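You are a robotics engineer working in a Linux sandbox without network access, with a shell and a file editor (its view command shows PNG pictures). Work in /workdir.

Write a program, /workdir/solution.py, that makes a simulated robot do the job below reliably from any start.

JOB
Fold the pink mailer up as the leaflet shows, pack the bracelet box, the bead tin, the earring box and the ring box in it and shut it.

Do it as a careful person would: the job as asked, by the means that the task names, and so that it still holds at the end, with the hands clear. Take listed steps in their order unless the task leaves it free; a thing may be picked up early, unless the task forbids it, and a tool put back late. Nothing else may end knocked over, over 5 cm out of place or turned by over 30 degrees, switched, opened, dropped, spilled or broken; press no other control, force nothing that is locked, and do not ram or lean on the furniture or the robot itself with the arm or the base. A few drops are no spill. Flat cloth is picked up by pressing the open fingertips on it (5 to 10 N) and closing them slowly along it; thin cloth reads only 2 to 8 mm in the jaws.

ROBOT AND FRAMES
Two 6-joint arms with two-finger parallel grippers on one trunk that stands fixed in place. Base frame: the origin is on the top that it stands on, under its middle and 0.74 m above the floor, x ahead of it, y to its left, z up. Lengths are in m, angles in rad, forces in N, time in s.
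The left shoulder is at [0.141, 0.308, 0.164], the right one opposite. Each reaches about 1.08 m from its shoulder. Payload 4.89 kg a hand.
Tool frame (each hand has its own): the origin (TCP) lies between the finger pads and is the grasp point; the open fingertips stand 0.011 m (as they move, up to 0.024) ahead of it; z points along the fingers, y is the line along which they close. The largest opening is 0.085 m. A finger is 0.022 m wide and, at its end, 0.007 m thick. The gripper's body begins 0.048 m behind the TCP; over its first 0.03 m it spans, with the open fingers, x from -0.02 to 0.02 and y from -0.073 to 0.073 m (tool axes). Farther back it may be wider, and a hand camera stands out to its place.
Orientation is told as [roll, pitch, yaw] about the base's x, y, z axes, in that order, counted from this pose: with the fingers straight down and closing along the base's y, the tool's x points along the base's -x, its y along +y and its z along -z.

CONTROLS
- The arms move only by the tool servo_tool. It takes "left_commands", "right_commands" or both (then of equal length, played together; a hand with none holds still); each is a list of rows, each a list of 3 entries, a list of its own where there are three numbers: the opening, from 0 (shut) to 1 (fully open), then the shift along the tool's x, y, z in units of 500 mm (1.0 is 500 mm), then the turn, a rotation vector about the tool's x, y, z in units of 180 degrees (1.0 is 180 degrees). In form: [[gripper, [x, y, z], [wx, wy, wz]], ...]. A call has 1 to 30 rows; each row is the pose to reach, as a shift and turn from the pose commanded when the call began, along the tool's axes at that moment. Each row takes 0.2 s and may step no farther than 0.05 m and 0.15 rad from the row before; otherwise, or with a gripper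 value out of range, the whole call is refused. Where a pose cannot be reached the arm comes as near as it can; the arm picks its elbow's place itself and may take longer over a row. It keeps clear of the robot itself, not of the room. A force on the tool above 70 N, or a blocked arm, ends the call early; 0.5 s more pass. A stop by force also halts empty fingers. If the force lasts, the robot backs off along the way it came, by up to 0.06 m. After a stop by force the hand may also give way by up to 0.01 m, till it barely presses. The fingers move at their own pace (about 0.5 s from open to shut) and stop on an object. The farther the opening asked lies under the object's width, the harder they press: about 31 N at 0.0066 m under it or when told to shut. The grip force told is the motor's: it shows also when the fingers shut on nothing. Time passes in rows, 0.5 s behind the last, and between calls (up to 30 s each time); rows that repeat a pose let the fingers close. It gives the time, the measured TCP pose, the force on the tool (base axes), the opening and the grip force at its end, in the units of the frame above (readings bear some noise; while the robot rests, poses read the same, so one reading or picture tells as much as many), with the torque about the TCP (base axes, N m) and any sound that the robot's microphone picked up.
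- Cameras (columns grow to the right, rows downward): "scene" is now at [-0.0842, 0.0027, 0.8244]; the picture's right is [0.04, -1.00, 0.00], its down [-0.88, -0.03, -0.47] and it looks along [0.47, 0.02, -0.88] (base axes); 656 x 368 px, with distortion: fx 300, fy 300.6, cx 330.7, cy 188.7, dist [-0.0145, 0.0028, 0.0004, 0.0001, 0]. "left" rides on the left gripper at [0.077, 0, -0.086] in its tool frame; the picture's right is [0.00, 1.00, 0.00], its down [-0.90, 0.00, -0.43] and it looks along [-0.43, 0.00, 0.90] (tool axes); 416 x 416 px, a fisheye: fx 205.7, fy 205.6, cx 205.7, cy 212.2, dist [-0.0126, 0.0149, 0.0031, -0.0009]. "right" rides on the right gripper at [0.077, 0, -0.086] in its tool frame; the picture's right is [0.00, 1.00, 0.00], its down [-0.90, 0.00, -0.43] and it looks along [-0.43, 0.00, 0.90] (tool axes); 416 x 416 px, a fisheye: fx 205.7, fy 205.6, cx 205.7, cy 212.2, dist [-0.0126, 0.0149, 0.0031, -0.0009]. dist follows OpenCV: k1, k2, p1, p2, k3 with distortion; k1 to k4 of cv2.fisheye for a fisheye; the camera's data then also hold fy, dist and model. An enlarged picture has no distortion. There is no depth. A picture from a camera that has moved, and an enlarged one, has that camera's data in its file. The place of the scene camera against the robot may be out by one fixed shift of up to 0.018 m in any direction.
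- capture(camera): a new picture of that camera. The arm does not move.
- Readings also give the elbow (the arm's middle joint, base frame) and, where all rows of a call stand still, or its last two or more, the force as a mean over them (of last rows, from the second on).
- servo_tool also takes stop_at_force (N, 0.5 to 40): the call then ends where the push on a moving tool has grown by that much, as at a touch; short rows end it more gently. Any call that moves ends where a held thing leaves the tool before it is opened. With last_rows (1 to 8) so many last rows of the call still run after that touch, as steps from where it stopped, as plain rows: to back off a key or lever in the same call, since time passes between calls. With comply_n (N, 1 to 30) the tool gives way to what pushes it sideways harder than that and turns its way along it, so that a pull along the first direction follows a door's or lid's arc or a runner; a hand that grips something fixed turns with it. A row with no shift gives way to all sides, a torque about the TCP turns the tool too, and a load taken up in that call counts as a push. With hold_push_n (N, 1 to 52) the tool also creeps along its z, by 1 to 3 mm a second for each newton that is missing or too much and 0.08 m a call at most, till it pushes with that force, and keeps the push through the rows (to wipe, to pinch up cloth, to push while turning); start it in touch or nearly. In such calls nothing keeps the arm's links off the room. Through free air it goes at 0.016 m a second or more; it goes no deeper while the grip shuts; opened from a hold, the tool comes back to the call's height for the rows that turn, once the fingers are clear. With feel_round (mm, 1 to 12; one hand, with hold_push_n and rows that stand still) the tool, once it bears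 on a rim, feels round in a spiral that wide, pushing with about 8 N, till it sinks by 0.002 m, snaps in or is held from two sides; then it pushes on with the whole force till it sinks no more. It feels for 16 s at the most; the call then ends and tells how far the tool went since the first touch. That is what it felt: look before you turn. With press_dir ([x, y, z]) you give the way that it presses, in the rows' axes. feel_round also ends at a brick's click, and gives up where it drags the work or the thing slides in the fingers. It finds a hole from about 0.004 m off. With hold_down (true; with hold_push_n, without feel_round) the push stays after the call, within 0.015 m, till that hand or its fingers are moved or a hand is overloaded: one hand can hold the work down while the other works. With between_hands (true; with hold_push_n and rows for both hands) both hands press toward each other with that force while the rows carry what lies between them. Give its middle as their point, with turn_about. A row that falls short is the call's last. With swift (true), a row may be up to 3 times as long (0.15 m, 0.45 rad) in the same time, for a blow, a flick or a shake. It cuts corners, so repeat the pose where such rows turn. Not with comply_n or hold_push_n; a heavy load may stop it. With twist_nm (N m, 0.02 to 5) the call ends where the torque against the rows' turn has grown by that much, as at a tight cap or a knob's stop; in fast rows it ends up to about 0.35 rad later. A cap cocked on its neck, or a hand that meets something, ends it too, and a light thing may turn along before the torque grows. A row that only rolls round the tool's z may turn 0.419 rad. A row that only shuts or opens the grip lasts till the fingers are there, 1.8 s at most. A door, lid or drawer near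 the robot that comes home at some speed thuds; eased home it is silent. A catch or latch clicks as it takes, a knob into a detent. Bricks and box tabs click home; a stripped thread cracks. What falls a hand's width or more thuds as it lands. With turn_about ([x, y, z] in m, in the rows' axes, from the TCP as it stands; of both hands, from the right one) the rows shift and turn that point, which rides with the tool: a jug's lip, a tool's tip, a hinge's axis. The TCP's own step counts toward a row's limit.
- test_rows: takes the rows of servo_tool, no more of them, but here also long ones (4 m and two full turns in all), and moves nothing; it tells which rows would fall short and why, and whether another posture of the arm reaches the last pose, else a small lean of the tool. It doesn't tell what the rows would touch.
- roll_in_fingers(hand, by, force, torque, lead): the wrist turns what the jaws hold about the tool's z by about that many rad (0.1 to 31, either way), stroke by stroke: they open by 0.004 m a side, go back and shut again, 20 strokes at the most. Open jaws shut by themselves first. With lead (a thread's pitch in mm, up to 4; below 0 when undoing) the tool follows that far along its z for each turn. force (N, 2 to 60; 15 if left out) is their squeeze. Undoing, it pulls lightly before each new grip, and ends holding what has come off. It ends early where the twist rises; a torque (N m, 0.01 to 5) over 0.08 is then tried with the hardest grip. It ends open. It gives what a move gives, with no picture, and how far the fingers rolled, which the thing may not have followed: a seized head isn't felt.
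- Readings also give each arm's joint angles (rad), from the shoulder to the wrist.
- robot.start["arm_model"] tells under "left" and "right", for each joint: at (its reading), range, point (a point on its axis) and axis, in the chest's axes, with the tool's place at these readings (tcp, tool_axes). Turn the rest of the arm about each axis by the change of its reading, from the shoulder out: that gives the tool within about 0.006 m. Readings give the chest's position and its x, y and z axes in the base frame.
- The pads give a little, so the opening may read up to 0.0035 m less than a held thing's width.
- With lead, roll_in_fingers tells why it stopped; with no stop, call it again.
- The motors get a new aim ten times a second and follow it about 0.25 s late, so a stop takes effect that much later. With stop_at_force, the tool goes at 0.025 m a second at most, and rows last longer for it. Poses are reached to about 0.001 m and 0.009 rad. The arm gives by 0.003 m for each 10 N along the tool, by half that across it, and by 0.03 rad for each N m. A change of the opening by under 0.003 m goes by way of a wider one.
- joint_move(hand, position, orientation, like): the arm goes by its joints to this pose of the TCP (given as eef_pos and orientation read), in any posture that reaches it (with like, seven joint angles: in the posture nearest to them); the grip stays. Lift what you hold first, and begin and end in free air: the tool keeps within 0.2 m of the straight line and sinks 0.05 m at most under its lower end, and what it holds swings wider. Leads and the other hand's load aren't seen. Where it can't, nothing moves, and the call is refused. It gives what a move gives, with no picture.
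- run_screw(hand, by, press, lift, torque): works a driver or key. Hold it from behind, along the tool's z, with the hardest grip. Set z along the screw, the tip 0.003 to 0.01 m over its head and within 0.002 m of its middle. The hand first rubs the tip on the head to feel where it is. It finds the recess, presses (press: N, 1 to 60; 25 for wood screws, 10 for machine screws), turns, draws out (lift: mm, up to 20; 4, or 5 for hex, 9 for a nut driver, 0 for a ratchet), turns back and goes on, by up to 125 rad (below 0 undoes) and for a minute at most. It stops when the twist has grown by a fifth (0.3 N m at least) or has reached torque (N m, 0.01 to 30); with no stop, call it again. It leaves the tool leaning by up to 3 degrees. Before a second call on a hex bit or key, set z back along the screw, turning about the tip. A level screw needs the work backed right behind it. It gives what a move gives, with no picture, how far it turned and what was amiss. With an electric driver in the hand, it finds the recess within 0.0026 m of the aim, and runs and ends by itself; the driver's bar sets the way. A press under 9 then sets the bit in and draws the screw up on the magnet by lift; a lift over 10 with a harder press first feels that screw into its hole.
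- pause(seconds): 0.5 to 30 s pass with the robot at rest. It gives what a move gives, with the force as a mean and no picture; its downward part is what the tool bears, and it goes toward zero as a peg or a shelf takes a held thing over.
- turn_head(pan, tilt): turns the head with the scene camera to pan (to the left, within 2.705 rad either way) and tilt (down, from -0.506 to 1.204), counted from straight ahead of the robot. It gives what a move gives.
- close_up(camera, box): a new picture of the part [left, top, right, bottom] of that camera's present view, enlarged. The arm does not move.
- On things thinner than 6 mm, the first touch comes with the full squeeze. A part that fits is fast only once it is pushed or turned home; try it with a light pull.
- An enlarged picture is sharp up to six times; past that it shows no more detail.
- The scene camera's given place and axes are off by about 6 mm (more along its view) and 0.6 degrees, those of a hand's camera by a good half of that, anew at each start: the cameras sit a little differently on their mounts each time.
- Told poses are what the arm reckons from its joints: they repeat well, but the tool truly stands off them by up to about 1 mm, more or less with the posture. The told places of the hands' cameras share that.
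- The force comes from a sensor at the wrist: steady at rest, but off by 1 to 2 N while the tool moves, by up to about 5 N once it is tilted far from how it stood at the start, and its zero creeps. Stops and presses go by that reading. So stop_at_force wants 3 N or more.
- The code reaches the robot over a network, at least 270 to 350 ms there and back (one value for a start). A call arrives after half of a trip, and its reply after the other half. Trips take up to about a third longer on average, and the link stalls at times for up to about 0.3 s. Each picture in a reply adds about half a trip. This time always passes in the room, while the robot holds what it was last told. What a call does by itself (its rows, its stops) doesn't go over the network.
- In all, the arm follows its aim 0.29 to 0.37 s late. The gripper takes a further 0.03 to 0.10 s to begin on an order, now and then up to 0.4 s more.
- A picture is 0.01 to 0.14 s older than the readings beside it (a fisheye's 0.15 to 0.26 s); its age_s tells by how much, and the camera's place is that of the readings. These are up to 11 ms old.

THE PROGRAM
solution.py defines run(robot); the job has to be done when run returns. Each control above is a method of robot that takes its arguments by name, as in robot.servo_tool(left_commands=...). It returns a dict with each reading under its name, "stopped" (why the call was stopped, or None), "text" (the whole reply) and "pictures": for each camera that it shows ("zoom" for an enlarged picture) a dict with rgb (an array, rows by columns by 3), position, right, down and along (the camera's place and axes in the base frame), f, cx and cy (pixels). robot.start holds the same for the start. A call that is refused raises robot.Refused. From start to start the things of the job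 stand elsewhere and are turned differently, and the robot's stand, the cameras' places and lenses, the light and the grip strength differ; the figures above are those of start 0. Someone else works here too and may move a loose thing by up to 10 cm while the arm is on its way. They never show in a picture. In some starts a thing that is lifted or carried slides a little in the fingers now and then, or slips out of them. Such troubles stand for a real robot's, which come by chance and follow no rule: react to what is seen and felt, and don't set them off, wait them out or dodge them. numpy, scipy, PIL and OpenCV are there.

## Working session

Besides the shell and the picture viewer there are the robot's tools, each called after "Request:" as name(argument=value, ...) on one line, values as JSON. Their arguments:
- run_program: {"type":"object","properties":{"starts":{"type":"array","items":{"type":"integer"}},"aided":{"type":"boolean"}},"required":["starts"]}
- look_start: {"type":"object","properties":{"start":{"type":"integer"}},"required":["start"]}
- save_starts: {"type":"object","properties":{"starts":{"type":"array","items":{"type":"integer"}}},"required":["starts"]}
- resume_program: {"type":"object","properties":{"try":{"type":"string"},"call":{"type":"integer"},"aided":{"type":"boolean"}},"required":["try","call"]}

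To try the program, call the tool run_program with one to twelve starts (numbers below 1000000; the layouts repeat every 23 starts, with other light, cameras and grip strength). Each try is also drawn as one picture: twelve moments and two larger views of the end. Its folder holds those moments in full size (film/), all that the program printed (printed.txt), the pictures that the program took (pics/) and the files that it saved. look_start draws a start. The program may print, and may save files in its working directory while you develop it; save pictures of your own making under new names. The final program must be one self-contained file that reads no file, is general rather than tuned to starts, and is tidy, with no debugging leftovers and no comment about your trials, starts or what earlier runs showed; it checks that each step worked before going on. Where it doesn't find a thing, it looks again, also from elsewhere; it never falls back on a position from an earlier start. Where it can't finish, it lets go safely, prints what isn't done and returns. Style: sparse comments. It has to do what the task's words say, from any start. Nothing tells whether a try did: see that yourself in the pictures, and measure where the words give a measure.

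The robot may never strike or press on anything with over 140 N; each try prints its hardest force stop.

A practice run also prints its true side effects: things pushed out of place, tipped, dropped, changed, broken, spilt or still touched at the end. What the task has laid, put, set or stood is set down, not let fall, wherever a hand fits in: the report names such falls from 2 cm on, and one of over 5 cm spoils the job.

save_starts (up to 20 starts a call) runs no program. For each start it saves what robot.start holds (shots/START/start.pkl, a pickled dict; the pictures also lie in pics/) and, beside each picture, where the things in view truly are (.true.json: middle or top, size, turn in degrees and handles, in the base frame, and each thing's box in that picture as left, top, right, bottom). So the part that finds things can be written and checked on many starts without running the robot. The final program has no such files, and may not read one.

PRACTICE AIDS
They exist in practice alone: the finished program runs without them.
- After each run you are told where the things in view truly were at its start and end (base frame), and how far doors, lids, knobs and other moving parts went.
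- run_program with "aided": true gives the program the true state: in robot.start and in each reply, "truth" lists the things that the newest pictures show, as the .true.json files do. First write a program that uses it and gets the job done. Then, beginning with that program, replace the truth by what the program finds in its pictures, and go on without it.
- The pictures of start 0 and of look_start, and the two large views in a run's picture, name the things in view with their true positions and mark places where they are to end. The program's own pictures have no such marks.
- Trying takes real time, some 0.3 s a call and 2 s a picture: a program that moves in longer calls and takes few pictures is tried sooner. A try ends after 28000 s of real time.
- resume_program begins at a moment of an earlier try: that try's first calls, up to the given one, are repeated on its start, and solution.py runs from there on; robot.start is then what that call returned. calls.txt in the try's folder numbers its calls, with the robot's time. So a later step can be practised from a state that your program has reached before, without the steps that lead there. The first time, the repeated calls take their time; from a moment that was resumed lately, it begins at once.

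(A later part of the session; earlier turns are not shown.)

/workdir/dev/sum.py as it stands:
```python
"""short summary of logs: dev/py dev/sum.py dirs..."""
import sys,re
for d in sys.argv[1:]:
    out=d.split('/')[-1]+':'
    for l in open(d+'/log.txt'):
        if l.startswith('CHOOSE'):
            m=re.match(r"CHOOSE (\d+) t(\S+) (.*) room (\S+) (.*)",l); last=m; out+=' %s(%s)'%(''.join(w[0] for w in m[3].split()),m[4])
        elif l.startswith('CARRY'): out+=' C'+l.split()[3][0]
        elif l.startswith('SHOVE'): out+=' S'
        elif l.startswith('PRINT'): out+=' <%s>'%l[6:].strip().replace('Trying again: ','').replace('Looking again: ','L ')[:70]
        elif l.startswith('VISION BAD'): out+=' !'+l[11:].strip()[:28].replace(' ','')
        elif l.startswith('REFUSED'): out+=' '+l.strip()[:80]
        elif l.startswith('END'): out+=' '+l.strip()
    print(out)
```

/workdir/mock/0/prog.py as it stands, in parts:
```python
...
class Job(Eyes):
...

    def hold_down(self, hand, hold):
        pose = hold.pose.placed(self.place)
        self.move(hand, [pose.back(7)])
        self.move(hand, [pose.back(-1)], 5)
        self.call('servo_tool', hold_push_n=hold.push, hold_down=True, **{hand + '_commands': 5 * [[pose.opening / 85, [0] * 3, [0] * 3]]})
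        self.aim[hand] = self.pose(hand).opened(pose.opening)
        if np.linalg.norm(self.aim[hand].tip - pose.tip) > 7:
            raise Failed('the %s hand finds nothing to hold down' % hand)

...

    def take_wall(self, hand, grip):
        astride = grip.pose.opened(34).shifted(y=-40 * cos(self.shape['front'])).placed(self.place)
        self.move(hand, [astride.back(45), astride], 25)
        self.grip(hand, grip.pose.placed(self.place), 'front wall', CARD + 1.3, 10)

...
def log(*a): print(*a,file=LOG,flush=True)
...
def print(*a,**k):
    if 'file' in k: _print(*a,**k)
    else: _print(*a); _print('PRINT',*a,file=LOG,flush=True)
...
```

View /tmp/m.png

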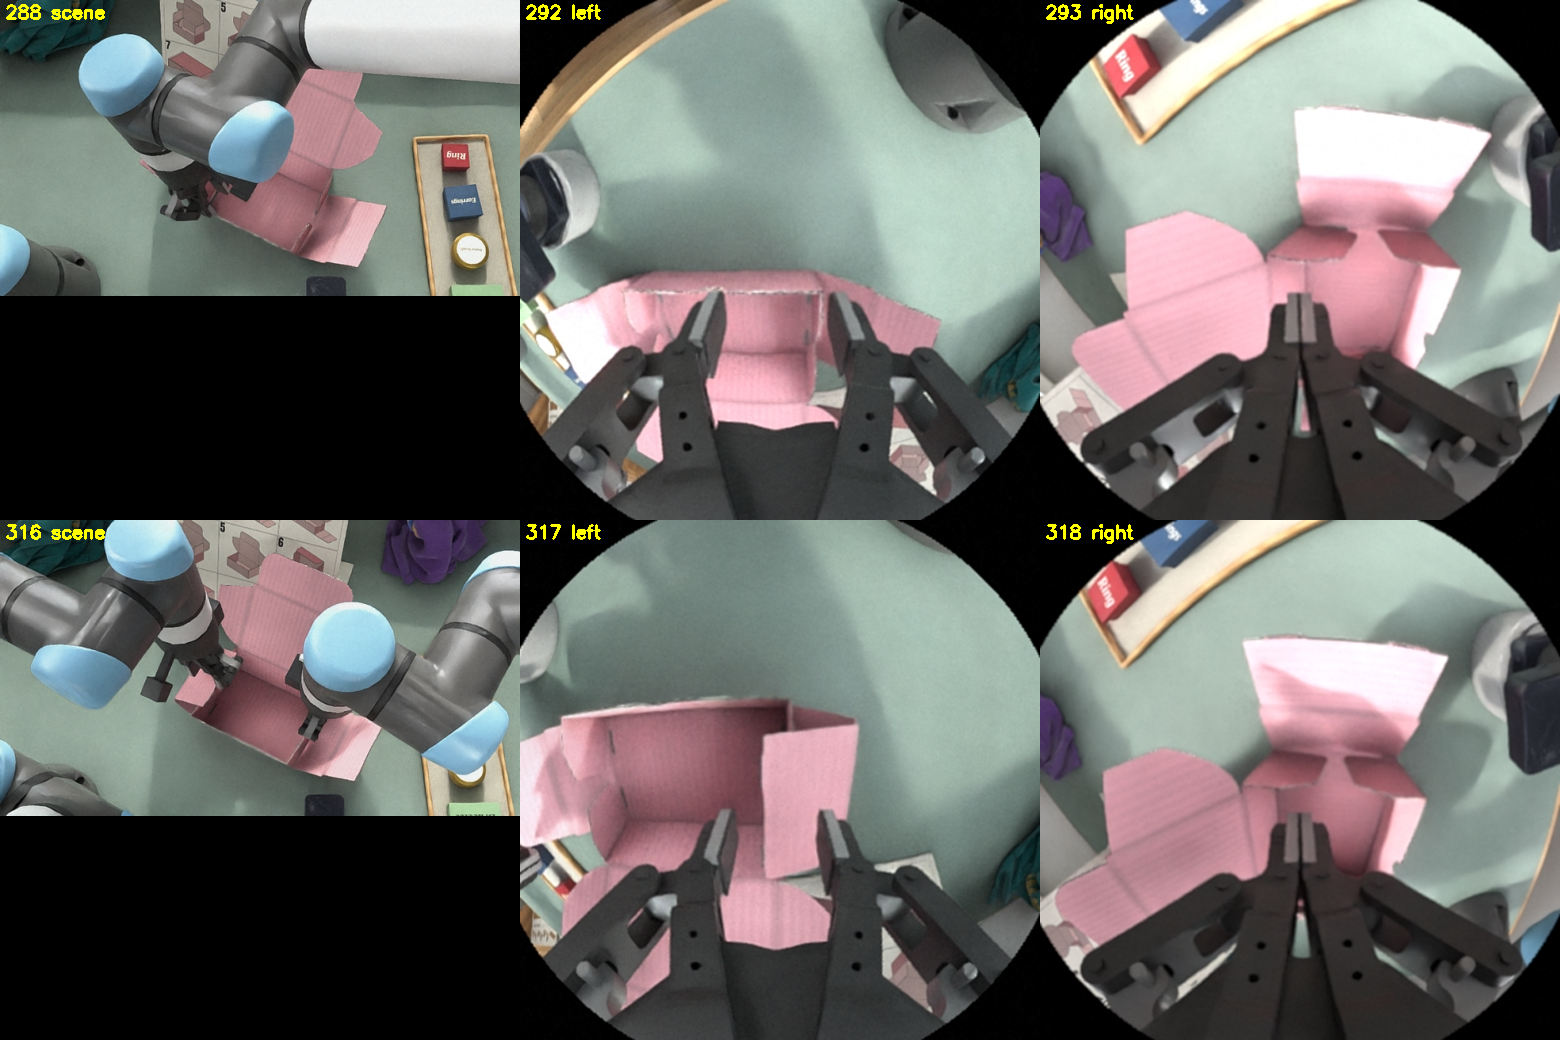

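```bash
cd /workdir; for r in 40 47 26 30 33 41 28 25 27 81 37 45; do echo -n "$r: "; grep -E "^  [0-9]+ t" runs/041_start$r/log.txt | grep -E " f=" | sed -E 's/^  ([0-9]+) t[^ ]* ([a-z_]+).* f=(-?[0-9]+).*/\1\2=\3/' | sed -E 's/follow/F/; s/let_go/L/; s/grip/G/; s/take_wall/T/; s/travel/V/; s/hold_down/H/' | head -16 | tr '\n' ' '; echo; done; sed -n '54,110p' runs/041_start40/log.txt | grep -v feel_edge | cut -c1-170
```

```text
40: 52F=44 54F=132 56F=78 64G=90 66L=83 71V=81 78F=79 102G=90 104L=78 113G=90 118L=78 127G=90 129L=78 144F=70 161G=90 166L=78 
47: 52F=47 53F=49 54F=145 56F=121 57L=87 65G=90 67L=88 106G=90 108L=87 135F=84 137F=80 153G=90 155F=92 157F=90 158L=87 173G=90 
26: 54F=49 55F=50 56F=146 58F=88 68G=90 70L=88 82F=84 107G=90 109L=88 119G=90 124L=88 134G=90 139L=88 148G=90 151L=88 162G=90 
30: 54F=48 56F=146 58F=88 68G=90 70L=87 78G=90 80L=87 95feel_edge=85 115G=90 116carry=93 117L=88 126G=90 131L=88 140G=90 142L=88 152G=90 
33: 49F=44 51F=144 53F=86 61G=90 63L=86 72G=90 74L=86 111G=90 113L=86 123G=90 128L=86 138G=90 143L=87 152G=90 154L=87 240G=90 
41: 51F=49 53F=146 55F=87 63G=90 65L=87 102G=90 104L=87 114G=90 119L=87 129G=90 134L=87 143G=90 146L=87 157G=90 162L=87 172G=90 
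28: 49F=48 51F=144 53F=93 54L=89 58V=87 61G=90 63L=87 102G=90 104L=86 113G=90 118L=86 128G=90 133L=87 142G=90 144L=87 167G=90 
25: 37F=49 39F=145 41F=87 52G=90 54L=87 102G=90 107L=87 125G=90 130L=87 140G=90 145L=87 164G=90 166L=87 177G=90 182L=87 192G=90 
27: 37F=48 39F=147 41F=88 51G=90 53L=88 91G=90 96L=88 110F=85 112F=78 133G=90 241V=88 377G=90 
81: 36F=49 38F=146 40F=88 51G=90 53L=88 126G=90 131L=88 152G=90 157L=88 167G=90 172L=88 188G=90 190L=88 218G=90 232L=88 416G=90 
37: 39F=49 41F=145 43F=87 53G=90 55L=87 111F=85 113F=79 129G=90 134L=88 151G=90 153L=88 164G=90 169L=88 179G=90 193L=88 203G=90 
45: 36F=49 37F=51 38F=144 40F=87 51G=90 53L=87 107G=90 112L=87 137G=90 142L=88 160G=90 162L=88 188G=90 203L=88 257G=90 
CARRY 60 t141/389/27 left 6 3 [ 86.3 174.9 257.2] -> [ 66.3 188.9 237.2]
  61 t165/408/27 travel [-0 2 1 -0]  | l[ 38.4 -56.1  98.4] F[ 0.9 -1.   0.1] w34
CONFIRM 62 t165/421/27 place [ 86.4 174.9 257.1] error [-0.5  1.6 -0.1] views [('s', 58), ('l', 59), ('r', 60), ('l', 62)] met [852. 638. 689. 739.] missed [ 0.  0.  1. 1
  63 t167/424/27 take_wall [-0 2 1 -0]  | l[ 29.7 -64.2  29.5] F[ 0.6 -0.6  0.6] w34
  64 t169/428/27 grip [-0 -0 1 -0] f=90 | l[ 29.9 -55.6  29.4] F[ 0.3 -1.3  0.2] w2
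  65 t171/433/27 carry [-9 -23 1 -20] lfe=5 | l[ -0.5 -85.6  29.1] F[1.6 0.1 1.2] w2
  66 t173/436/27 let_go [2 4 1 -1] f=83 lfe=3 | l[ 29.7 -56.1  28.5] F[1.3 0.6 0.7] w30
  67 t174/438/27 let_go [3 4 1 -0]  | l[ 38.2 -56.6  99. ] F[ 0.9 -0.3  0.3] w30
LOCATE 70 t174/457/28 place [ 67.4 184.6 236.3] error [0.2 0.8 0.7] views [('s', 68), ('l', 69), ('r', 70)] met [766. 939. 755.] missed [0. 4. 2.] doubt [0.2 0.3 0.1] | w
CHOOSE 70 t174/459/28 back wall room 0 ('right', 0, 6, 'Press')
  71 t180/467/28 travel [0 1 1 1] f=81 | l[ 54.3 -41.6  92.2] F[0.7 0.1 1. ] w0
  72 t182/471/28 travel [0 1 1 1]  | r[ -1.1 282.4  60.4] F[-0.2 -0.8  0. ] w51
CONFIRM 74 t182/483/29 place [ 67.9 184.4 236.3] error [0.3 0.3 0.7] views [('s', 68), ('l', 69), ('r', 70), ('l', 73), ('r', 74)] met [766. 939. 754. 865. 272.] missed [
  75 t185/486/29 hold_down [0 0 1 1]  | l[ 36.3 -11.   11.7] F[1.  0.1 1.1] w0
  76 t187/490/29 hold_down [1 2 1 1]  | l[35.  -8.4  5.8] F[-1.5 -2.1  6.9] w0
  78 t190/497/29 follow [1 2 1 1] f=79 | r[ -0.7 282.9   5.3] F[ 0.4 -0.4 -0.3] w51
  79 t192/500/29 feel_table [1 2 1 1]  | r[ -1.1 282.9   1.6] F[ 1.9 -0.2  7.2] w51
  85 t202/522/29 follow [-0 3 1 1] t=4 l=8 b=6 | r[ -0.1 288.6  35.5] F[1.7 0.4 1.5] w51
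  86 t206/528/29 follow [-0 3 1 1] l=14 b=36 | r[ -0.2 220.8 148.8] F[0.7 1.3 1.4] w51
  87 t208/533/29 follow [-0 3 1 1] l=12 b=63 | r[ -0.6 132.9 197. ] F[1.  0.2 1. ] w51
  88 t210/542/29 follow [-0 3 1 1] b=86 | r[ -0.8  57.  200.2] F[1.1 0.4 1.7] w51
  89 t213/552/29 follow [-0 3 1 1] l=-2 b=106 | r[-0.4 56.1 41.1] F[2.1 1.6 2.6] w51
  90 t214/556/29 follow [-0 3 1 1] l=-20 b=120 | r[-0.2 44.3 36.4] F[2.1 5.1 2.7] w51
  91 t217/564/29 follow [-0 3 1 1] l=-56 rbe=-17 b=146 lbe=-17 | r[-1.  17.4 29.1] F[2.7 9.7 6.5] w51
  93 t230/593/29 follow [-0 3 1 1] t=-1 l=-29 rbe=-9 b=79 lbe=-22 | r[ -0.4 192.3  56.1] F[ 1.5 -0.7  2. ] w51
  94 t232/596/29 let_go [1 2 1 1]  | l[ 52.2 -40.1  85.7] F[ 1.  -0.2  0.1] w0
LOCATE 97 t232/625/30 place [ 68.3 183.  236.6] error [-0.4  0.6  0.4] views [('s', 95), ('l', 96), ('r', 97)] met [948. 768. 262.] missed [0. 2. 8.] doubt [0.3 0.3 0.1] 
CHOOSE 97 t232/626/30 right back ear room -20 None
CARRY 97 t232/631/35 left 6 12 [ 68.3 183.  236.6] -> [288.3 203.  246.6]
  98 t243/649/35 travel [0 1 1 0]  | r[178.1 304.9 359.8] F[ 0.4 -0.7 -0.2] w51
  99 t247/659/35 travel [0 1 1 0]  | l[ 39.4 -55.9  98.8] F[ 0.5 -0.3  0.4] w34
CONFIRM 100 t247/667/35 place [ 68.2 183.  236.6] error [0.4 1.2 0.4] views [('s', 95), ('l', 96), ('r', 97), ('l', 100)] met [948. 767. 263. 610.] missed [0. 2. 8. 2.] d
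  101 t250/671/35 take_wall [0 1 1 0] lfe=2 | l[ 30.7 -65.3  29.8] F[ 0.7 -0.3  0.5] w34
  102 t252/675/35 grip [1 -0 1 0] b=75 f=90 | l[ 31.  -56.3  29.2] F[ 1.2 -0.7  0. ] w2
  103 t256/685/35 carry [-138 173 1 10]  | l[-98.2 122.9  29.2] F[ 0.1 -0.4  1.6] w2
  104 t257/687/35 let_go [0 -0 1 0] f=78 | l[ 30.3 -56.3  28.7] F[ 0.8 -0.9  0.6] w30
  105 t259/691/35 let_go [0 -0 1 0]  | l[ 38.4 -56.7  98.4] F[ 0.9 -0.3  0.1] w30
LOCATE 107 t259/704/36 place [286.4 202.2 246.5] error [-1.3  1.2  0.5] views [('s', 106), ('l', 107)] met [558. 460.] missed [0. 5.] doubt [0.3 0.4 0.1] | wrong  | true 
CHOOSE 107 t259/704/36 right back ear room 12 ('right', 0, 3, 'Pinch')
  108 t262/706/36 travel [-1 1 1 0] lbe=-9 | l[-29.3 -56.1  98.4] F[ 0.3 -0.9  0.2] w34
  109 t264/709/36 travel [-1 1 1 0]  | r[196.   87.7  62. ] F[ 1.   0.1 -1.8] w0
CONFIRM 111 t264/728/36 place [286.8 202.9 246.6] error [-0.6  1.   0.4] views [('s', 106), ('l', 107), ('l', 110), ('r', 111)] met [558. 457. 492. 922.] missed [0. 8. 0.
  112 t268/731/36 take_wall [-1 1 1 0]  | l[-29.4 -64.5  28.9] F[-0.2 -1.1  0.6] w34
  113 t270/736/36 grip [0 -1 1 0] b=74 f=90 | l[-29.4 -56.7  28.8] F[ 0.1 -1.4  0.2] w2
  114 t272/741/36 follow [0 -1 1 0] rbe=-6 | r[125.3  85.8  14.8] F[ 2.3  0.2 -1.5] w0
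  115 t275/754/36 follow [0 -1 1 0] rbe=148 b=76 | r[53.3 27.7 15.7] F[ 1.  -0.2 -1.9] w0
  117 t287/782/36 follow [0 -1 1 0] rbe=88 b=71 | r[93.3 -3.1 96.7] F[ 0.9  0.5 -2. ] w0
  118 t289/786/36 let_go [0 -1 1 0] f=78 | l[-29.1 -56.7  28.7] F[-0.2 -0.4  0.3] w30
  119 t290/788/36 let_go [0 -1 1 0]  | l[-29.3 -56.3  98.6] F[ 0.4 -0.5 -0.4] w30
LOCATE 122 t290/811/37 place [285.7 202.9 246.8] error [-0.2  0.2  0.2] views [('s', 120), ('l', 121), ('r', 122)] met [299. 464. 915.] missed [0. 4. 6.] doubt [0.3 0.3 0
CHOOSE 122 t290/811/37 right front ear room -2 ('right', 0, 0, 'Pinch')
CARRY 122 t290/818/44 right 4 7 [285.7 202.9 246.8] -> [165.7 182.9 206.8]
```

```bash
cd /workdir; for r in 40 47 33 28; do echo == $r;  awk '/CHOOSE.*front wall room [0-9]/{p=1} /^LOCATE/{if(p)exit} p' runs/041_start$r/log.txt | grep -v -E "feel_edge|travel|CONFIRM" | cut -c1-170; done; cat src/g_eyes.py
```

```text
== 40
CHOOSE 33 t81/220/8 front wall room 9 ('left', 17, 0, 'Press')
  40 t103/270/9 hold_down [-0 1 1 0]  | r[ 0.  36.2 10.2] F[ 0.9 -0.1  1.1] w0
  41 t105/274/9 hold_down [-0 1 1 0]  | r[-0.2 34.   5.6] F[2.2 1.5 8. ] w0
  43 t108/282/9 follow [-1 1 1 0]  | l[  49.3 -116.3    5. ] F[ 0.3 -0.8  0.6] w51
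  44 t110/285/9 feel_table [-1 1 1 0]  | l[  49.7 -116.2    1.7] F[-1.9 -2.1 10.3] w51
  52 t123/316/9 follow [-1 1 2 0]1 f=44 | l[  50.5 -106.8   34.7] F[ 1.4 -8.  -3.8] w51
  53 t125/321/9 follow [-1 1 2 0]1  | l[  50.8 -105.6   35.4] F[ 2.6 -8.  -5.3] w51
  54 t128/328/9 follow [-4 16 1 7] f=132 | l[ 49.8 -25.6  23.4] F[ 0.  -2.3  2.6] w51
  56 t140/347/9 follow [-4 16 1 7] f=78 | l[ 49.5 -81.4  95.8] F[ 0.4 -0.  -0.1] w51
  57 t141/350/9 let_go [-3 16 1 7]  | r[ 0.8 67.3 83.7] F[ 1.5 -1.1  1.3] w0
== 47
CHOOSE 33 t82/211/8 front wall room 14 ('left', 9, 0, 'Press')
  40 t103/248/9 hold_down [-1 0 1 0]  | r[ 0.3 36.4 10.3] F[-1.6  0.2  0.8] w0
  41 t104/251/9 hold_down [-1 0 1 0]  | r[-0.3 34.5  5.7] F[1.3 2.9 7.7] w0
  43 t108/257/9 follow [-1 0 1 0]  | l[  49.4 -116.3    5.2] F[ 0.2 -0.5  0. ] w50
  44 t109/259/9 feel_table [-1 0 1 0]  | l[  49.9 -116.1    2. ] F[-1.8 -2.6 11.1] w51
  52 t122/291/9 follow [-1 1 1 1] f=47 | l[  50.3 -105.5   35.6] F[ 1.4 -1.7 -1.9] w51
  53 t124/297/9 follow [-1 1 1 1] f=49 | l[  50.3 -104.2   36.2] F[-0.9 -2.3 -1.4] w50
  54 t127/305/9 follow [1 2 1 3] f=145 rfe=-12 lfe=-15 | l[ 49.8 -25.2  23.1] F[ 0.3 -3.2  3.4] w51
  56 t139/323/9 follow [1 2 1 3] f=121 rfe=-7 lfe=-6 | l[ 49.3 -81.7  95.3] F[ 0.1  0.8 -1.7] w50
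  57 t141/327/9 let_go [4 4 1 3] f=87 | r[ 0.8 67.2 83.5] F[-1.5  0.7  0. ] w0
== 33
CHOOSE 31 t77/219/9 front wall room 9 ('left', 1, 5, 'Press')
  39 t102/272/9 hold_down [-1 2 1 -0]  | r[ 2.9 35.3 10.6] F[ 1.6 -0.4  0.4] w0
  40 t103/274/9 hold_down [-1 2 1 -0]  | r[-0.1 33.7  5.4] F[ 2.3 -1.1  3.8] w0
  42 t107/283/9 follow [-3 1 1 -0]  | l[  -0.6 -115.7    4.9] F[0.6 0.2 0.5] w51
  43 t108/285/9 feel_table [-3 1 1 -0]  | l[  -0.5 -115.8    1.4] F[-1.2  0.7  9.8] w52
  49 t119/305/9 follow [-4 2 1 -0] f=44 | l[   2.2 -108.9   37.2] F[ 0.4 -5.8  3.8] w52
  50 t121/310/9 follow [-4 2 1 -0]  | l[   2.1 -107.8   38. ] F[ 0.4 -6.8  4.2] w52
  51 t124/317/9 follow [-4 2 1 -0] f=144 lfe=-11 rfe=-11 | l[  0.3 -27.4  22.4] F[-1.6 -5.3  5.1] w51
  53 t136/337/9 follow [-4 2 1 -0] f=86 lfe=-5 rfe=-5 | l[ -0.4 -82.6  95.5] F[-0.1  0.9  0.4] w51
  54 t138/340/9 let_go [-1 2 1 -0]  | r[33.3 53.  81.7] F[ 1.6 -0.5 -0.1] w0
== 28
CHOOSE 31 t74/198/8 front wall room 15 ('left', 9, 0, 'Press')
  38 t98/242/9 hold_down [-0 0 1 -0]  | r[ 0.4 37.1 10.2] F[ 0.4 -0.1  0.5] w0
  39 t99/244/9 hold_down [-0 0 1 -0]  | r[-0.2 34.9  6. ] F[2.5 1.6 8.7] w0
  41 t103/251/9 follow [-1 -0 1 -0]  | l[  49.4 -116.3    4.7] F[-0.6  0.4  0.5] w51
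  42 t104/253/9 feel_table [-1 -0 1 -0]  | l[  50.  -116.3    1.5] F[-2.  -0.6  9.3] w52
  49 t116/278/9 follow [-1 -0 1 -0] f=48 | l[  50.5 -105.9   35.4] F[-0.8 -1.  -2. ] w51
  50 t117/284/9 follow [-1 -0 1 -0]  | l[  50.4 -105.    36. ] F[-0.3 -0.6 -1.8] w51
  51 t120/291/9 follow [2 1 1 3] f=144 rfe=-10 lfe=-10 | l[ 50.3 -26.8  23.1] F[-1.8 -4.3  4. ] w52
  53 t132/312/9 follow [1 1 1 3] f=93 rfe=-2 lfe=-0 | l[ 49.2 -82.5  95.1] F[-1.6  0.2 -0.4] w51
  54 t134/315/9 let_go [2 1 1 3] f=89 | r[ 0.4 67.5 83.3] F[ 0.6 -0.  -0.3] w0


# Getting about among the things on the table, and looking at them.

CAMERA, SIGHT = np.array([77, 0, -86]), np.array([-0.17, 0, 0.985])


class Rover(Arms):
    def __init__(self, robot):
        super().__init__(robot)
        self.shape, self.place, self.planner, self.things = {}, None, None, goods()

    def obstacles(self):
        """What stands on the table, and the mailer with some play in its lid."""
        if self.planner is None:
            return Cloud(level(grid(np.arange(330, 760, 20), np.arange(-820, 820, 20)), 280))
        back = self.shape.get('back', 0)
        card = [surface({**self.shape, 'back': back + play}) for play in ((-8, 0, 8) if back else (0,))]
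        return Cloud(np.vstack([self.planner.points, to_base(np.vstack(card), self.place)]), 9)

    def park(self, hand, needed, places=()):
        """Goes to a pose that is clear of the other arm's needed balls and of the mailer at these places."""
        card = Cloud(spread(rim([self.shape]), np.array([self.place, *places])).reshape(-1, 3))

        def room(pose):
            B = balls(hand, joints(hand, [pose]), pose.opening)
            return min(card.room(B)[0], room_between(needed, B).min(), 30)

        if room(self.aim[hand]) > 12:
            return True
        goals = [goal.opened(self.aim[hand].opening) for goal in PARKS[hand]]
        rooms, obstacles = np.array([room(goal) for goal in goals]), self.obstacles()
        way = np.abs(joints(hand, goals) - joints(hand, [self.aim[hand]]))[:, :3].sum(1)
        return any(self.travel(hand, goals[i], obstacles) for i in np.argsort(0.1 * way - rooms) if rooms[i] >= np.clip(rooms.max(), 2, 8))

    def park_both(self, at=0):
        for hand in 2 * HANDS:
            home = PARKS[hand][at]
            if np.linalg.norm(self.aim[hand].tip - home.tip) > 5:
                self.travel(hand, home.opened(self.aim[hand].opening), self.obstacles())

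    def reach(self, hand, goal, work=(), places=()):
        """Goes to the goal. The other arm makes way for that and for the poses of the work."""
        poses = [goal, *work]
        needed = balls(hand, joints(hand, poses), np.array([p.opening for p in poses]))
        if self.park(OTHER[hand], needed, places) and self.travel(hand, goal, self.obstacles()):
            return
        self.park_both()
        if not (self.park(OTHER[hand], needed, places) and self.travel(hand, goal, self.obstacles())):
            raise Failed('no free way for the %s arm' % hand)


class Eyes(Rover):
    def __init__(self, robot):
        super().__init__(robot)
        self.cameras = {hand: Camera(hand, 3 * [4] + 3 * [0.5]) for hand in HANDS}
        self.cameras['scene'] = Camera('scene', 3 * [14] + 3 * [0.8])
        self.scene, self.views, self.table, self.tray, self.leaflet = None, [], None, None, None

    def view(self, camera, around=None):
        """A new picture. Around points, it is an enlarged one of the scene camera."""
        if around is None:
            picture = self.call('capture', camera=camera)['pictures'][camera]
        else:
            pixels = self.scene.project(around)
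            low = np.clip(pixels.min(0) - 14, 0, self.scene.size - 60)
            high = np.clip(pixels.max(0) + 14, low + 60, self.scene.size)
            picture = self.call('close_up', camera=camera, box=[int(v) for v in (*low, *high)])['pictures']['zoom']
        for hand in HANDS:
            self.settle(hand)
        clutter = np.zeros((0, 3)) if self.planner is None else self.planner.points
        return View(self.cameras[camera], picture, *self.screens(), clutter)

    def screens(self):
        """Balls and their radii round what may hide the mailer: the robot, and the things that it holds or has packed."""
        things = [to_base(thing.spot + (0, y, 12), self.place) for thing in self.things if thing.packed for y in (-15, 15)]
        things += [self.aim[self.load[0]].tip] if self.load else []
        groups = [(POST_BALLS[:29], POST_RADII[:29]), (np.reshape(things, (-1, 3)), len(things) * [38])]
        for hand in HANDS:
            B = self.balls(hand)[0]
            linkage = [B[FINGERS - 4:FINGERS].mean(0), *(B[FINGERS - 2:FINGERS] + B[FINGERS + 2::3]) / 2]
            groups += [(B, RADII), (linkage, (30, 20, 20)), (PEDESTAL[hand], PEDESTAL_RADII)]
        return [np.concatenate(part) for part in zip(*groups)]

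    def card(self, *shapes):
        return to_base(rim(shapes or [self.shape]), self.place)

    def sees(self, hand):
        """Whether the mailer is near enough in front of this hand's camera."""
        pose = self.aim[hand]
        to_card = (self.card() - pose.tcp) @ pose.R - CAMERA
        away = np.linalg.norm(to_card, axis=1)
        return np.mean((to_card @ SIGHT > 0.7 * away) & (away < 480)) > 0.15

    def look_from(self, hand, target, distance):
        """Moves the hand's camera to a view of the target that is unlike its present one."""
        opening, now = self.aim[hand].opening, self.aim[hand]
        leans = [(0, 0)] + [(lean, toward) for lean in (18, 36) for toward in range(0, 360, 60)]
        axes = [tool(camera, *lean) for camera in range(0, 360, 30) for lean in leans]
        poses = [Pose(target - R @ (distance * SIGHT + CAMERA - tip_ahead(opening) * Z), R, opening) for R in axes]
        q = joints(hand, poses)
        B = balls(hand, q, opening)
        room = np.minimum(own_room(hand, q, B), self.obstacles().room(B[:, OUTBOARD:], RADII[OUTBOARD:]) - 45)
        cost = np.abs((q - joints(hand, [now])) * (1, 1, 1, 0.5, 0.5, 0.3)).sum(1) + [400 * (1 + R[2, 2]) for R in axes]
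        if np.linalg.norm(now.tip - target) < distance:
            cost += [500 * (R[:, 0] @ now.R[:, 0] > 0.1) for R in axes]
        for i in np.argsort(np.where(room > 10, cost, np.inf))[:min(3, np.sum(room > 10))]:
            if self.park(OTHER[hand], B[i:i + 1]) and self.travel(hand, poses[i], self.obstacles()):
                return [self.view(hand)]
        return []

    def map_table(self):
        """Finds in the scene picture what stands on the table."""
        self.table = find_table(self.scene)
        mailer = mailer_model([*self.place, *[self.shape.get(name, 0) for name in CREASES]])
        self.tray = find_tray(self.scene, self.table, self.tray)
        self.leaflet = find_leaflet(self.scene, self.table, mailer, self.leaflet)
        if self.tray is None or self.leaflet is None:
            raise Failed('cannot find the tray and the leaflet')
        clutter = [to_base(TRAY_POINTS, self.tray), to_base(BOARD, self.leaflet), find_heaps(self.scene, self.table)]
        self.planner = Planner(np.vstack(clutter), self.table, self.things)

    def survey(self, shapes):
        """Clears the scene camera's view and searches the whole table."""
        self.park_both(ASIDE)
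        self.scene = self.view('scene')
        yaws = np.arange(0, 360, 8) if self.place is None else self.place[2] + np.arange(-64, 65, 8)
        places = places_in(FLOOR[0, 0], FLOOR[-1, -1], 15, yaws)
        places = places[inside(places, find_table(self.scene)) > 20]
        fit = max((search_mailer(self.scene, shape, places) for shape in shapes), key=lambda fit: fit.merit)
        if fit.met.sum() < 300:
            raise Failed('cannot find the mailer')
        self.place, self.shape = fit.place, fit.shape
        self.map_table()
        self.views = [self.view('scene', self.card(*shapes))]

    def calibrate(self):
        """Finds how the cameras sit on their mounts, from several views of the flat blank."""
        middle = to_base((0, 45, 0), self.place)
        for hand in HANDS:
            self.views += self.look_from(hand, middle, 310) + self.look_from(hand, middle, 310)
        cameras, blank = list(self.cameras.values()), rigid(mailer_model(np.zeros(3 + len(CREASES))))
        fit = Fit(self.views, 'mailer', blank, [*self.place, 0.5] + 18 * [0], [30, 30, 5, 0] + [d for c in cameras for d in c.doubt], 25,
                  lambda x, view: x[4:].reshape(3, 6)[cameras.index(view.camera)])
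        if not fit.agrees:
            raise Failed('the views of the blank disagree')
        for camera, mount in zip(cameras, fit.x[4:].reshape(3, 6)):
            camera.mount = mount
        self.place = fit.x[:3]
        self.map_table()

    def locate(self, task=None):
        """Finds the mailer's place and folds anew, and with that whether the task has worked. Looks on till that is clear."""
        worked = {name: a for name, a in (task.after if task else {}).items() if name in CREASES and not locked(self.shape, side_of(name))}
        shapes = [{**self.shape, **{name: u * a + (1 - u) * self.shape.get(name, 0) for name, a in worked.items()}}
                  for u in ((1, 0.5, 0) if worked else (1,))]
        self.views = [self.view('scene', self.card(*shapes))] + [self.view(hand) for hand in HANDS if self.sees(hand)]
        for next_look in ('scene', *HANDS, None):
            fits = [fit_mailer(self.views, self.place, shape, 14, worked) for shape in shapes]
            fit = max(fits, key=lambda other: other.merit + 10 * (other is fits[0]))
            if fit.agrees:
                self.place, self.shape = fit.place, fit.shape
                rivals = [other for other in fits if task and task.done(other.shape) != task.done(fit.shape) and other.merit > fit.merit - 25]
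                if next_look is None or fit.doubt[:3] @ (1, 1, 2) < 3.5 and not rivals:
                    return
            if next_look in HANDS:
                self.views += self.look_from(next_look, to_base((0, 30, 50), self.place), 290)
            elif fit.agrees:
                self.park_both(ASIDE)
                self.views.append(self.view('scene', self.card(*shapes)))
            elif next_look:
                self.survey(shapes)
        raise Failed('cannot make out the mailer')

    def confirm(self, hands):
        """Looks again from where the hands are. False if the mailer is not as it was."""
        self.views = self.views[-4:] + [self.view(hand) for hand in hands if self.sees(hand)]
        fit = fit_mailer(self.views, self.place, self.shape, 5)
        if fit.agrees:
            self.place, self.shape = fit.place, fit.shape
        return fit.agrees

    def in_box(self, at):
        return self.shape.get('front', 0) > 45 and np.all(np.abs(to_local([*at[:2], 0], self.place)[:2]) < (80, 56))

    def ground(self, at):
        """The height of what a thing lies on there."""
        if self.in_box(at):
            x = to_local([*at[:2], 0], self.place)[0]
            return max([CARD] + [t.spot[2] + t.size[2] for t in self.things if t.packed and abs(t.spot[0] - x) < 45])
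        return 6 * np.all(np.abs(to_local([*at[:2], 0], self.tray)[:2]) < (65, 160))

    def spot(self, thing, view, near):
        """Searches the view for the thing, round the points near."""
        places = grid(*map(np.arange, near.min(0)[:2] - 130, near.max(0)[:2] + 130, (5, 5)))
        thing.at = find_thing(view, thing, places[cKDTree(near[:, :2]).query(places)[0] < 130], self.ground)
        self.planner.update()
        return thing.at is not None

    def find_things(self):
        """Looks for what is missing: on the tray, then as far as the mailer, and then with the hands' cameras."""
        tray = to_base(TRAY_POINTS * 1.15, self.tray)
        between = np.vstack([line((*self.tray[:2], 0), (*self.place[:2], 0), 20), tray, self.card()])

        def views():
            self.park_both(ASIDE)
            yield self.view('scene', tray), tray
            yield self.view('scene', between), between
            targets = [to_base((0, y, 0), self.tray) for y in (0, 110, -110)] + [between[10], to_base((0, 0, 40), self.place)]
            for hand, target in itertools.product(sorted(HANDS, reverse=self.tray[1] < 0), targets):
                yield from ((view, between) for view in self.look_from(hand, target, 280))

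        missing = [thing for thing in self.things if thing.at is None and not thing.packed]
        for view, near in views() if missing else ():
            missing = [thing for thing in missing if not self.spot(thing, view, near)]
            if not missing:
                return
        if missing:
            raise Failed('cannot find the ' + missing[0].name)
```

```bash
cd /workdir
cat dev/mocks.sh; cat dev/mock.py | head -120; awk '/CHOOSE.*back wall room 16/{p=1} /^LOCATE/{if(p)exit} p' runs/041_start81/log.txt | cut -c1-150 | tail -32
```

```text
cd /workdir; echo "$@" | tr ' ' '\n' | xargs -P${P:-1} -I{} dev/py dev/mock.py - {} 2>&1 | grep -E 'clock|Error' | sort -n | tr '\n' ';'; echo; dev/py dev/sum.py $(for l in "$@"; do echo mock/$l; done)
"""kinematic mock with synthetic pictures: dev/py dev/mock.py script.py layouts..."""
import sys,os,json,pickle,time,resource; sys.path.insert(0,'/workdir/dev')
from lrun import source
from PIL import Image
fs=[f for f in sys.argv[1].split(',') if f and f!='-']
def one(layout):
    d='/workdir/mock/%d'%layout; os.makedirs(d+'/pics',exist_ok=True); os.chdir(d)
    if os.path.exists('records.pkl'): os.remove('records.pkl')
    g={}; src=source(*fs,'mockbot.py'); open('prog.py','w').write(src); exec(compile(src,d+'/prog.py','exec'),g)
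    t=time.time(); r=g['MockRobot'](layout); g['run'](r)
    print(layout,'clock %.0f'%r.clock,'pictures',r.pictures,'calls',r.n,'real %.0f'%(time.time()-t),'MB',resource.getrusage(resource.RUSAGE_SELF).ru_maxrss//1000,flush=True)
for l in sys.argv[2:]: one(int(l))
CHOOSE 56 t163/408/33 back wall room 16 ('right', 5, 5, 'Press')
  57 t170/415/33 travel [-1 -1 1 -0]  | l[ 36.3 -44.3  93.3] F[ 1.2 -0.9 -0.3] w0
  58 t174/421/33 travel [-1 -1 1 -0]  | r[-23.9 282.8  60.4] F[-0.5 -0.1  1.1] w51
CONFIRM 60 t174/432/33 place [285.    5.5 182.1] error [-1.1 -1.5 -0.1] views [('s', 55), ('r', 56), ('l', 59), ('r', 60)] met [1350.  861.  823.  270
  61 t177/435/33 hold_down [-1 -1 1 -0]  | l[ 35.9 -13.5  10.3] F[ 0.8 -1.3 -0.5] w0
  62 t178/437/33 hold_down [-1 -0 1 -0]  | l[ 35.4 -11.3   5.5] F[ 1.8 -2.2  6.2] w0
  64 t182/445/33 follow [-2 1 1 -0]  | r[-24.2 283.5   5.6] F[-0.4  0.3  0.9] w51
  65 t184/448/33 feel_table [-2 1 1 -0]  | r[-24.4 283.5   2. ] F[0.4 0.7 6.6] w51
  66 t185/451/33 feel_edge [-2 1 1 -0]  | r[-23.7 301.4   4.6] F[-0.4  0.2  0.5] w51
  67 t187/453/33 feel_edge [-2 1 1 -0]  | r[-23.8 301.3   1.8] F[-0.7  0.3  1.1] w51
  68 t189/455/33 feel_edge [-2 1 1 -0]  | r[-23.7 307.3   4.7] F[-0.5  0.   0.9] w51
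  69 t190/457/33 feel_edge [-2 1 1 -0]  | r[-23.4 307.3   1.8] F[-0.3 -0.1  0.9] w51
  70 t191/461/33 feel_edge [-2 1 1 -0]  | r[-23.7 306.2   1.9] F[-0.5  0.   1. ] w51
  71 t193/462/33 feel_edge [-2 1 1 -0]  | r[-23.4 305.3   1.9] F[-0.3  0.7  0.3] w51
  72 t194/464/33 feel_edge [-2 1 1 -0]  | r[-23.9 304.2   1.7] F[-0.4  0.4  0.5] w51
  73 t195/466/33 feel_edge [-2 1 1 -0]  | r[-23.7 303.2   2.1] F[-0.6  0.4  0.4] w51
  74 t196/469/33 feel_edge [-2 1 1 -0]  | r[-23.5 302.1   1.8] F[-0.4  0.5  0.8] w51
  75 t198/471/33 feel_edge [-2 1 1 -0]  | r[-23.8 301.4   2.1] F[-0.5  0.5  0.4] w51
  76 t199/473/33 feel_edge [-2 1 1 -0]  | r[-23.8 300.1   1.9] F[-0.5  0.4  0.6] w51
  77 t200/475/33 feel_edge [-2 1 1 -0]  | r[-23.8 299.3   2. ] F[-0.6  0.3  0.4] w51
  78 t201/477/33 feel_edge [-2 1 1 -0]  | r[-24.  298.3   1.9] F[-0.8  0.5  0.2] w51
  79 t203/482/33 feel_edge [-2 1 1 -0]  | r[-23.6 297.5   2. ] F[-0.7  0.6  0.2] w51
  80 t204/484/33 feel_edge [-2 1 1 -0]  | r[-22.8 296.1   1.7] F[-0.6  0.3  0.5] w51
  81 t205/486/33 feel_edge [-2 1 1 -0]  | r[-22.9 295.3   2. ] F[-0.4  0.4  0.9] w51
  82 t207/488/33 feel_edge [-2 1 1 -0]  | r[-22.8 293.9   2.1] F[-0.6  0.3  1. ] w51
  83 t208/491/33 feel_edge [-2 1 1 -0]  | r[-23.1 293.5   1.9] F[-0.   1.8  3.1] w51
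  84 t209/493/33 feel_edge [-2 1 1 -0]  | r[-23.1 292.2   2. ] F[-0.5  0.8  1.4] w51
  85 t210/496/33 feel_edge [-2 1 1 -0]  | r[-23.1 291.7   2.1] F[-0.4  0.5  0.7] w51
  86 t212/498/33 feel_edge [-2 1 1 -0]  | r[-23.2 290.3   2.1] F[-0.5  0.2  0.6] w51
PRINT Trying again: felt no edge
  87 t214/503/33 back_off [-2 1 1 -0]  | l[ 35.3 -36.6  73.2] F[ 0.9 -1.  -1. ] w0
  88 t216/510/33 back_off [-2 1 1 -0]  | r[-22.9 290.2  81.7] F[-0.2 -0.1  0.5] w51
```

```bash
cd /workdir; grep -n -B12 -A14 "PRINT Trying again: the fingers" runs/041_start45/log.txt | cut -c1-190
```

```text
311-  357 t804/2342/84 set_down [0 1 1 0]  | r[30.5 -0.2 16.5] F[ 0.1  0.6 -1.1] w56
312-    TRUTH moved bracelet box [ 249. -128.   16.] -> [ 247. -121.   12.] 10.0 0
313-  358 t806/2345/84 set_down [0 1 1 0]  | r[30.2 -0.4 15.3] F[ 0.5  1.2 -1. ] w64
314-  359 t808/2348/84 set_down [0 1 1 0]  | r[ 25.5  -4.9 115.6] F[0.8 1.6 0.4] w64
315-LOCATE 361 t808/2364/84 place [ 254.9 -162.9  -80.4] error [0.3 1.1 0.4] views [('s', 360), ('r', 361)] met [430. 376.] missed [ 0. 17.] doubt [0.3 0.3 0.3] | wrong  | true rfe=90 f=90 r
316-CHOOSE 361 t808/2365/84 earring box room 25 ('right', 8)
317-  363 t816/2377/84 travel [0 1 1 0]  | r[-378.3  -41.   115.9] F[-0.2  0.8  0.2] w70
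318-  spot right 364 earring box [149.9 204.2  71.3   5.6] error [-1.1  0.2  1.3 -0.4]
319-    TRUTH moved earring box [151. 204.  17.] -> [129. 225.  17.] 73.0 0
320-  365 t818/2387/85 pack [0 1 1 0]  | r[-379.1  -42.6   35.9] F[-1.2  0.9  1.3] w70
321-  366 t820/2390/85 pack [0 1 1 0]  | r[-379.9  -41.7   27.2] F[-0.9  1.3  0.7] w70
322-    > stopped in row 3 (right hand): the force on the tool changed by as much as was asked; the commanded pose now lies on the row's line, as far along as the tool got
323:PRINT Trying again: the fingers do not get round the earring box
324-  367 t821/2394/85 back_off [0 1 1 0]  | r[-374.9  -33.    98.8] F[-1.1  1.   0.5] w70
325-LOCATE 368 t821/2400/85 place [ 254.6 -163.1  -80.2] error [0.1 1.4 0.2] views [('s', 368)] met [569.] missed [0.] doubt [0.4 0.3 0.4] | wrong  | true f=90 lfe=90 lo=90 lbe=90 l=-32 lt=9
326-  370 t831/2415/85 travel [0 1 1 0]  | r[ 491.3 -187.3  369.8] F[-0.2  1.3 -1. ] w70
327-  372 t838/2425/85 travel [0 1 1 0]  | l[-851.    45.3  358.8] F[-0.7  0.  -0.5] w50
328-  spot scene 373 earring box [129.5 222.9  71.5   5.9] error [ 0.5 -1.1 -1.5 -0.1]
329-CHOOSE 373 t838/2433/85 earring box room 25 ('right', 0)
330-  374 t841/2436/85 travel [0 1 1 0]  | l[-883.  -143.3  358.9] F[-0.2 -0.5 -0.1] w50
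331-  376 t851/2453/85 travel [0 1 1 0]  | r[-400.2  -58.3  112.4] F[-0.5  1.4 -0.2] w70
332-  spot right 377 earring box [128.5 224.1  74.    5.6] error [-0.5  0.1  1.  -0.4]
333-  378 t853/2462/86 pack [0 1 1 0]  | r[-403.1  -58.5   35.7] F[-1.   1.2  0.1] w70
334-  379 t855/2465/86 pack [0 1 1 0]  | r[-403.   -58.2   14. ] F[-0.3  1.1 -0.6] w70
335-  380 t857/2468/86 grip [0 1 1 0]  | r[-403.   -58.4   14.6] F[-0.1  1.2  0.3] w51
336-    TRUTH moved earring box [129. 225.  17.] -> [129. 225. 123.] 74.0 0
337-  381 t860/2474/86 pack [0 1 1 0]  | r[-404.3  -57.9  116.6] F[-0.6  1.7 -0.8] w51
```

```bash
cd /workdir; cat > /tmp/e2.py <<'E'
import re,glob,numpy as np
rows=[]
for f in sorted(glob.glob('/workdir/runs/041_*/log.txt')):
    L=[l for l in open(f) if re.match(r'  \d+ t',l)]
    def zf(l):
        m=re.search(r'\| [lr]\[([^\]]*)\] F\[([^\]]*)\]',l); return float(m.group(1).split()[2]),float(m.group(2).split()[2])
    for i,l in enumerate(L):
        if ' feel_table ' in l and 'feel_edge' in L[i+1]:
            (a,fa),(h,fh),(z,fz)=zf(l),zf(L[i+1]),zf(L[i+2]); w=a-1.7+0.5
            rows.append((a,fa,h-4,z-w,fz-fh))
rows=np.array(rows); np.set_printoptions(precision=1,suppress=True,linewidth=200)
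print(rows[np.argsort(rows[:,3])].T); print(np.corrcoef(rows[:,2],rows[:,3]), np.std(rows[:,3]),np.std(rows[:,3]-rows[:,2]))
E
dev/py /tmp/e2.py
```

```text
[[ 1.8  1.4  2.1  1.8  1.5  2.   1.4  1.6  1.6  1.5  1.6  1.9  1.6  1.7  1.7  1.9  1.8  2.   1.9  1.8  1.6  2.   1.4  2.   2.   2.   1.7  1.8  2.1  1.8  1.8  2.   1.6  1.7  1.6  2.   1.6  1.7  1.8]
 [ 8.5  9.8  6.5 11.5  9.3  7.9  9.9  5.6  7.2 10.1  9.2  7.6  9.4  9.6  8.3  8.   9.8  9.6  9.5  8.1  8.7  7.5  7.2 10.5 11.1  5.4 10.3  9.   8.3  7.4  6.7  6.2  4.5  6.   6.5  6.6  7.6  6.3  9.7]
 [-0.9 -0.5 -0.3  0.   0.1  0.3 -0.9  0.3  0.  -0.4 -0.6  0.4 -0.6 -0.3  0.5  0.5  0.1 -0.3 -0.2 -0.1 -0.3  0.2  0.2 -0.2 -0.1  0.8  0.3  0.2  0.2  0.1  0.6  0.5  1.3  0.4  0.   0.6  0.7  1.3 -0.3]
 [-0.6 -0.6 -0.5 -0.5 -0.5 -0.5 -0.5 -0.4 -0.4 -0.4 -0.3 -0.3 -0.2 -0.2 -0.2 -0.2 -0.1 -0.1 -0.1 -0.  -0.   0.   0.   0.1  0.1  0.1  0.3  0.4  0.4  0.5  0.6  0.7  0.7  0.9  1.   1.   1.2  1.3  3.1]
 [ 0.1  0.5 -0.4  1.   1.1  0.3  1.6 -0.8  0.2  0.4  0.4 -0.2 -0.2  0.4  0.7  0.3  0.3  0.3 -0.1  0.   0.1  0.4  0.   0.2  0.3 -0.1  0.7  0.1  0.2  0.3  0.6  0.6 -0.1  0.3  0.2  0.6  0.1  0.2  0. ]]
[[1.  0.4]
 [0.4 1. ]] 0.7077852038620536 0.6897769508660666
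```

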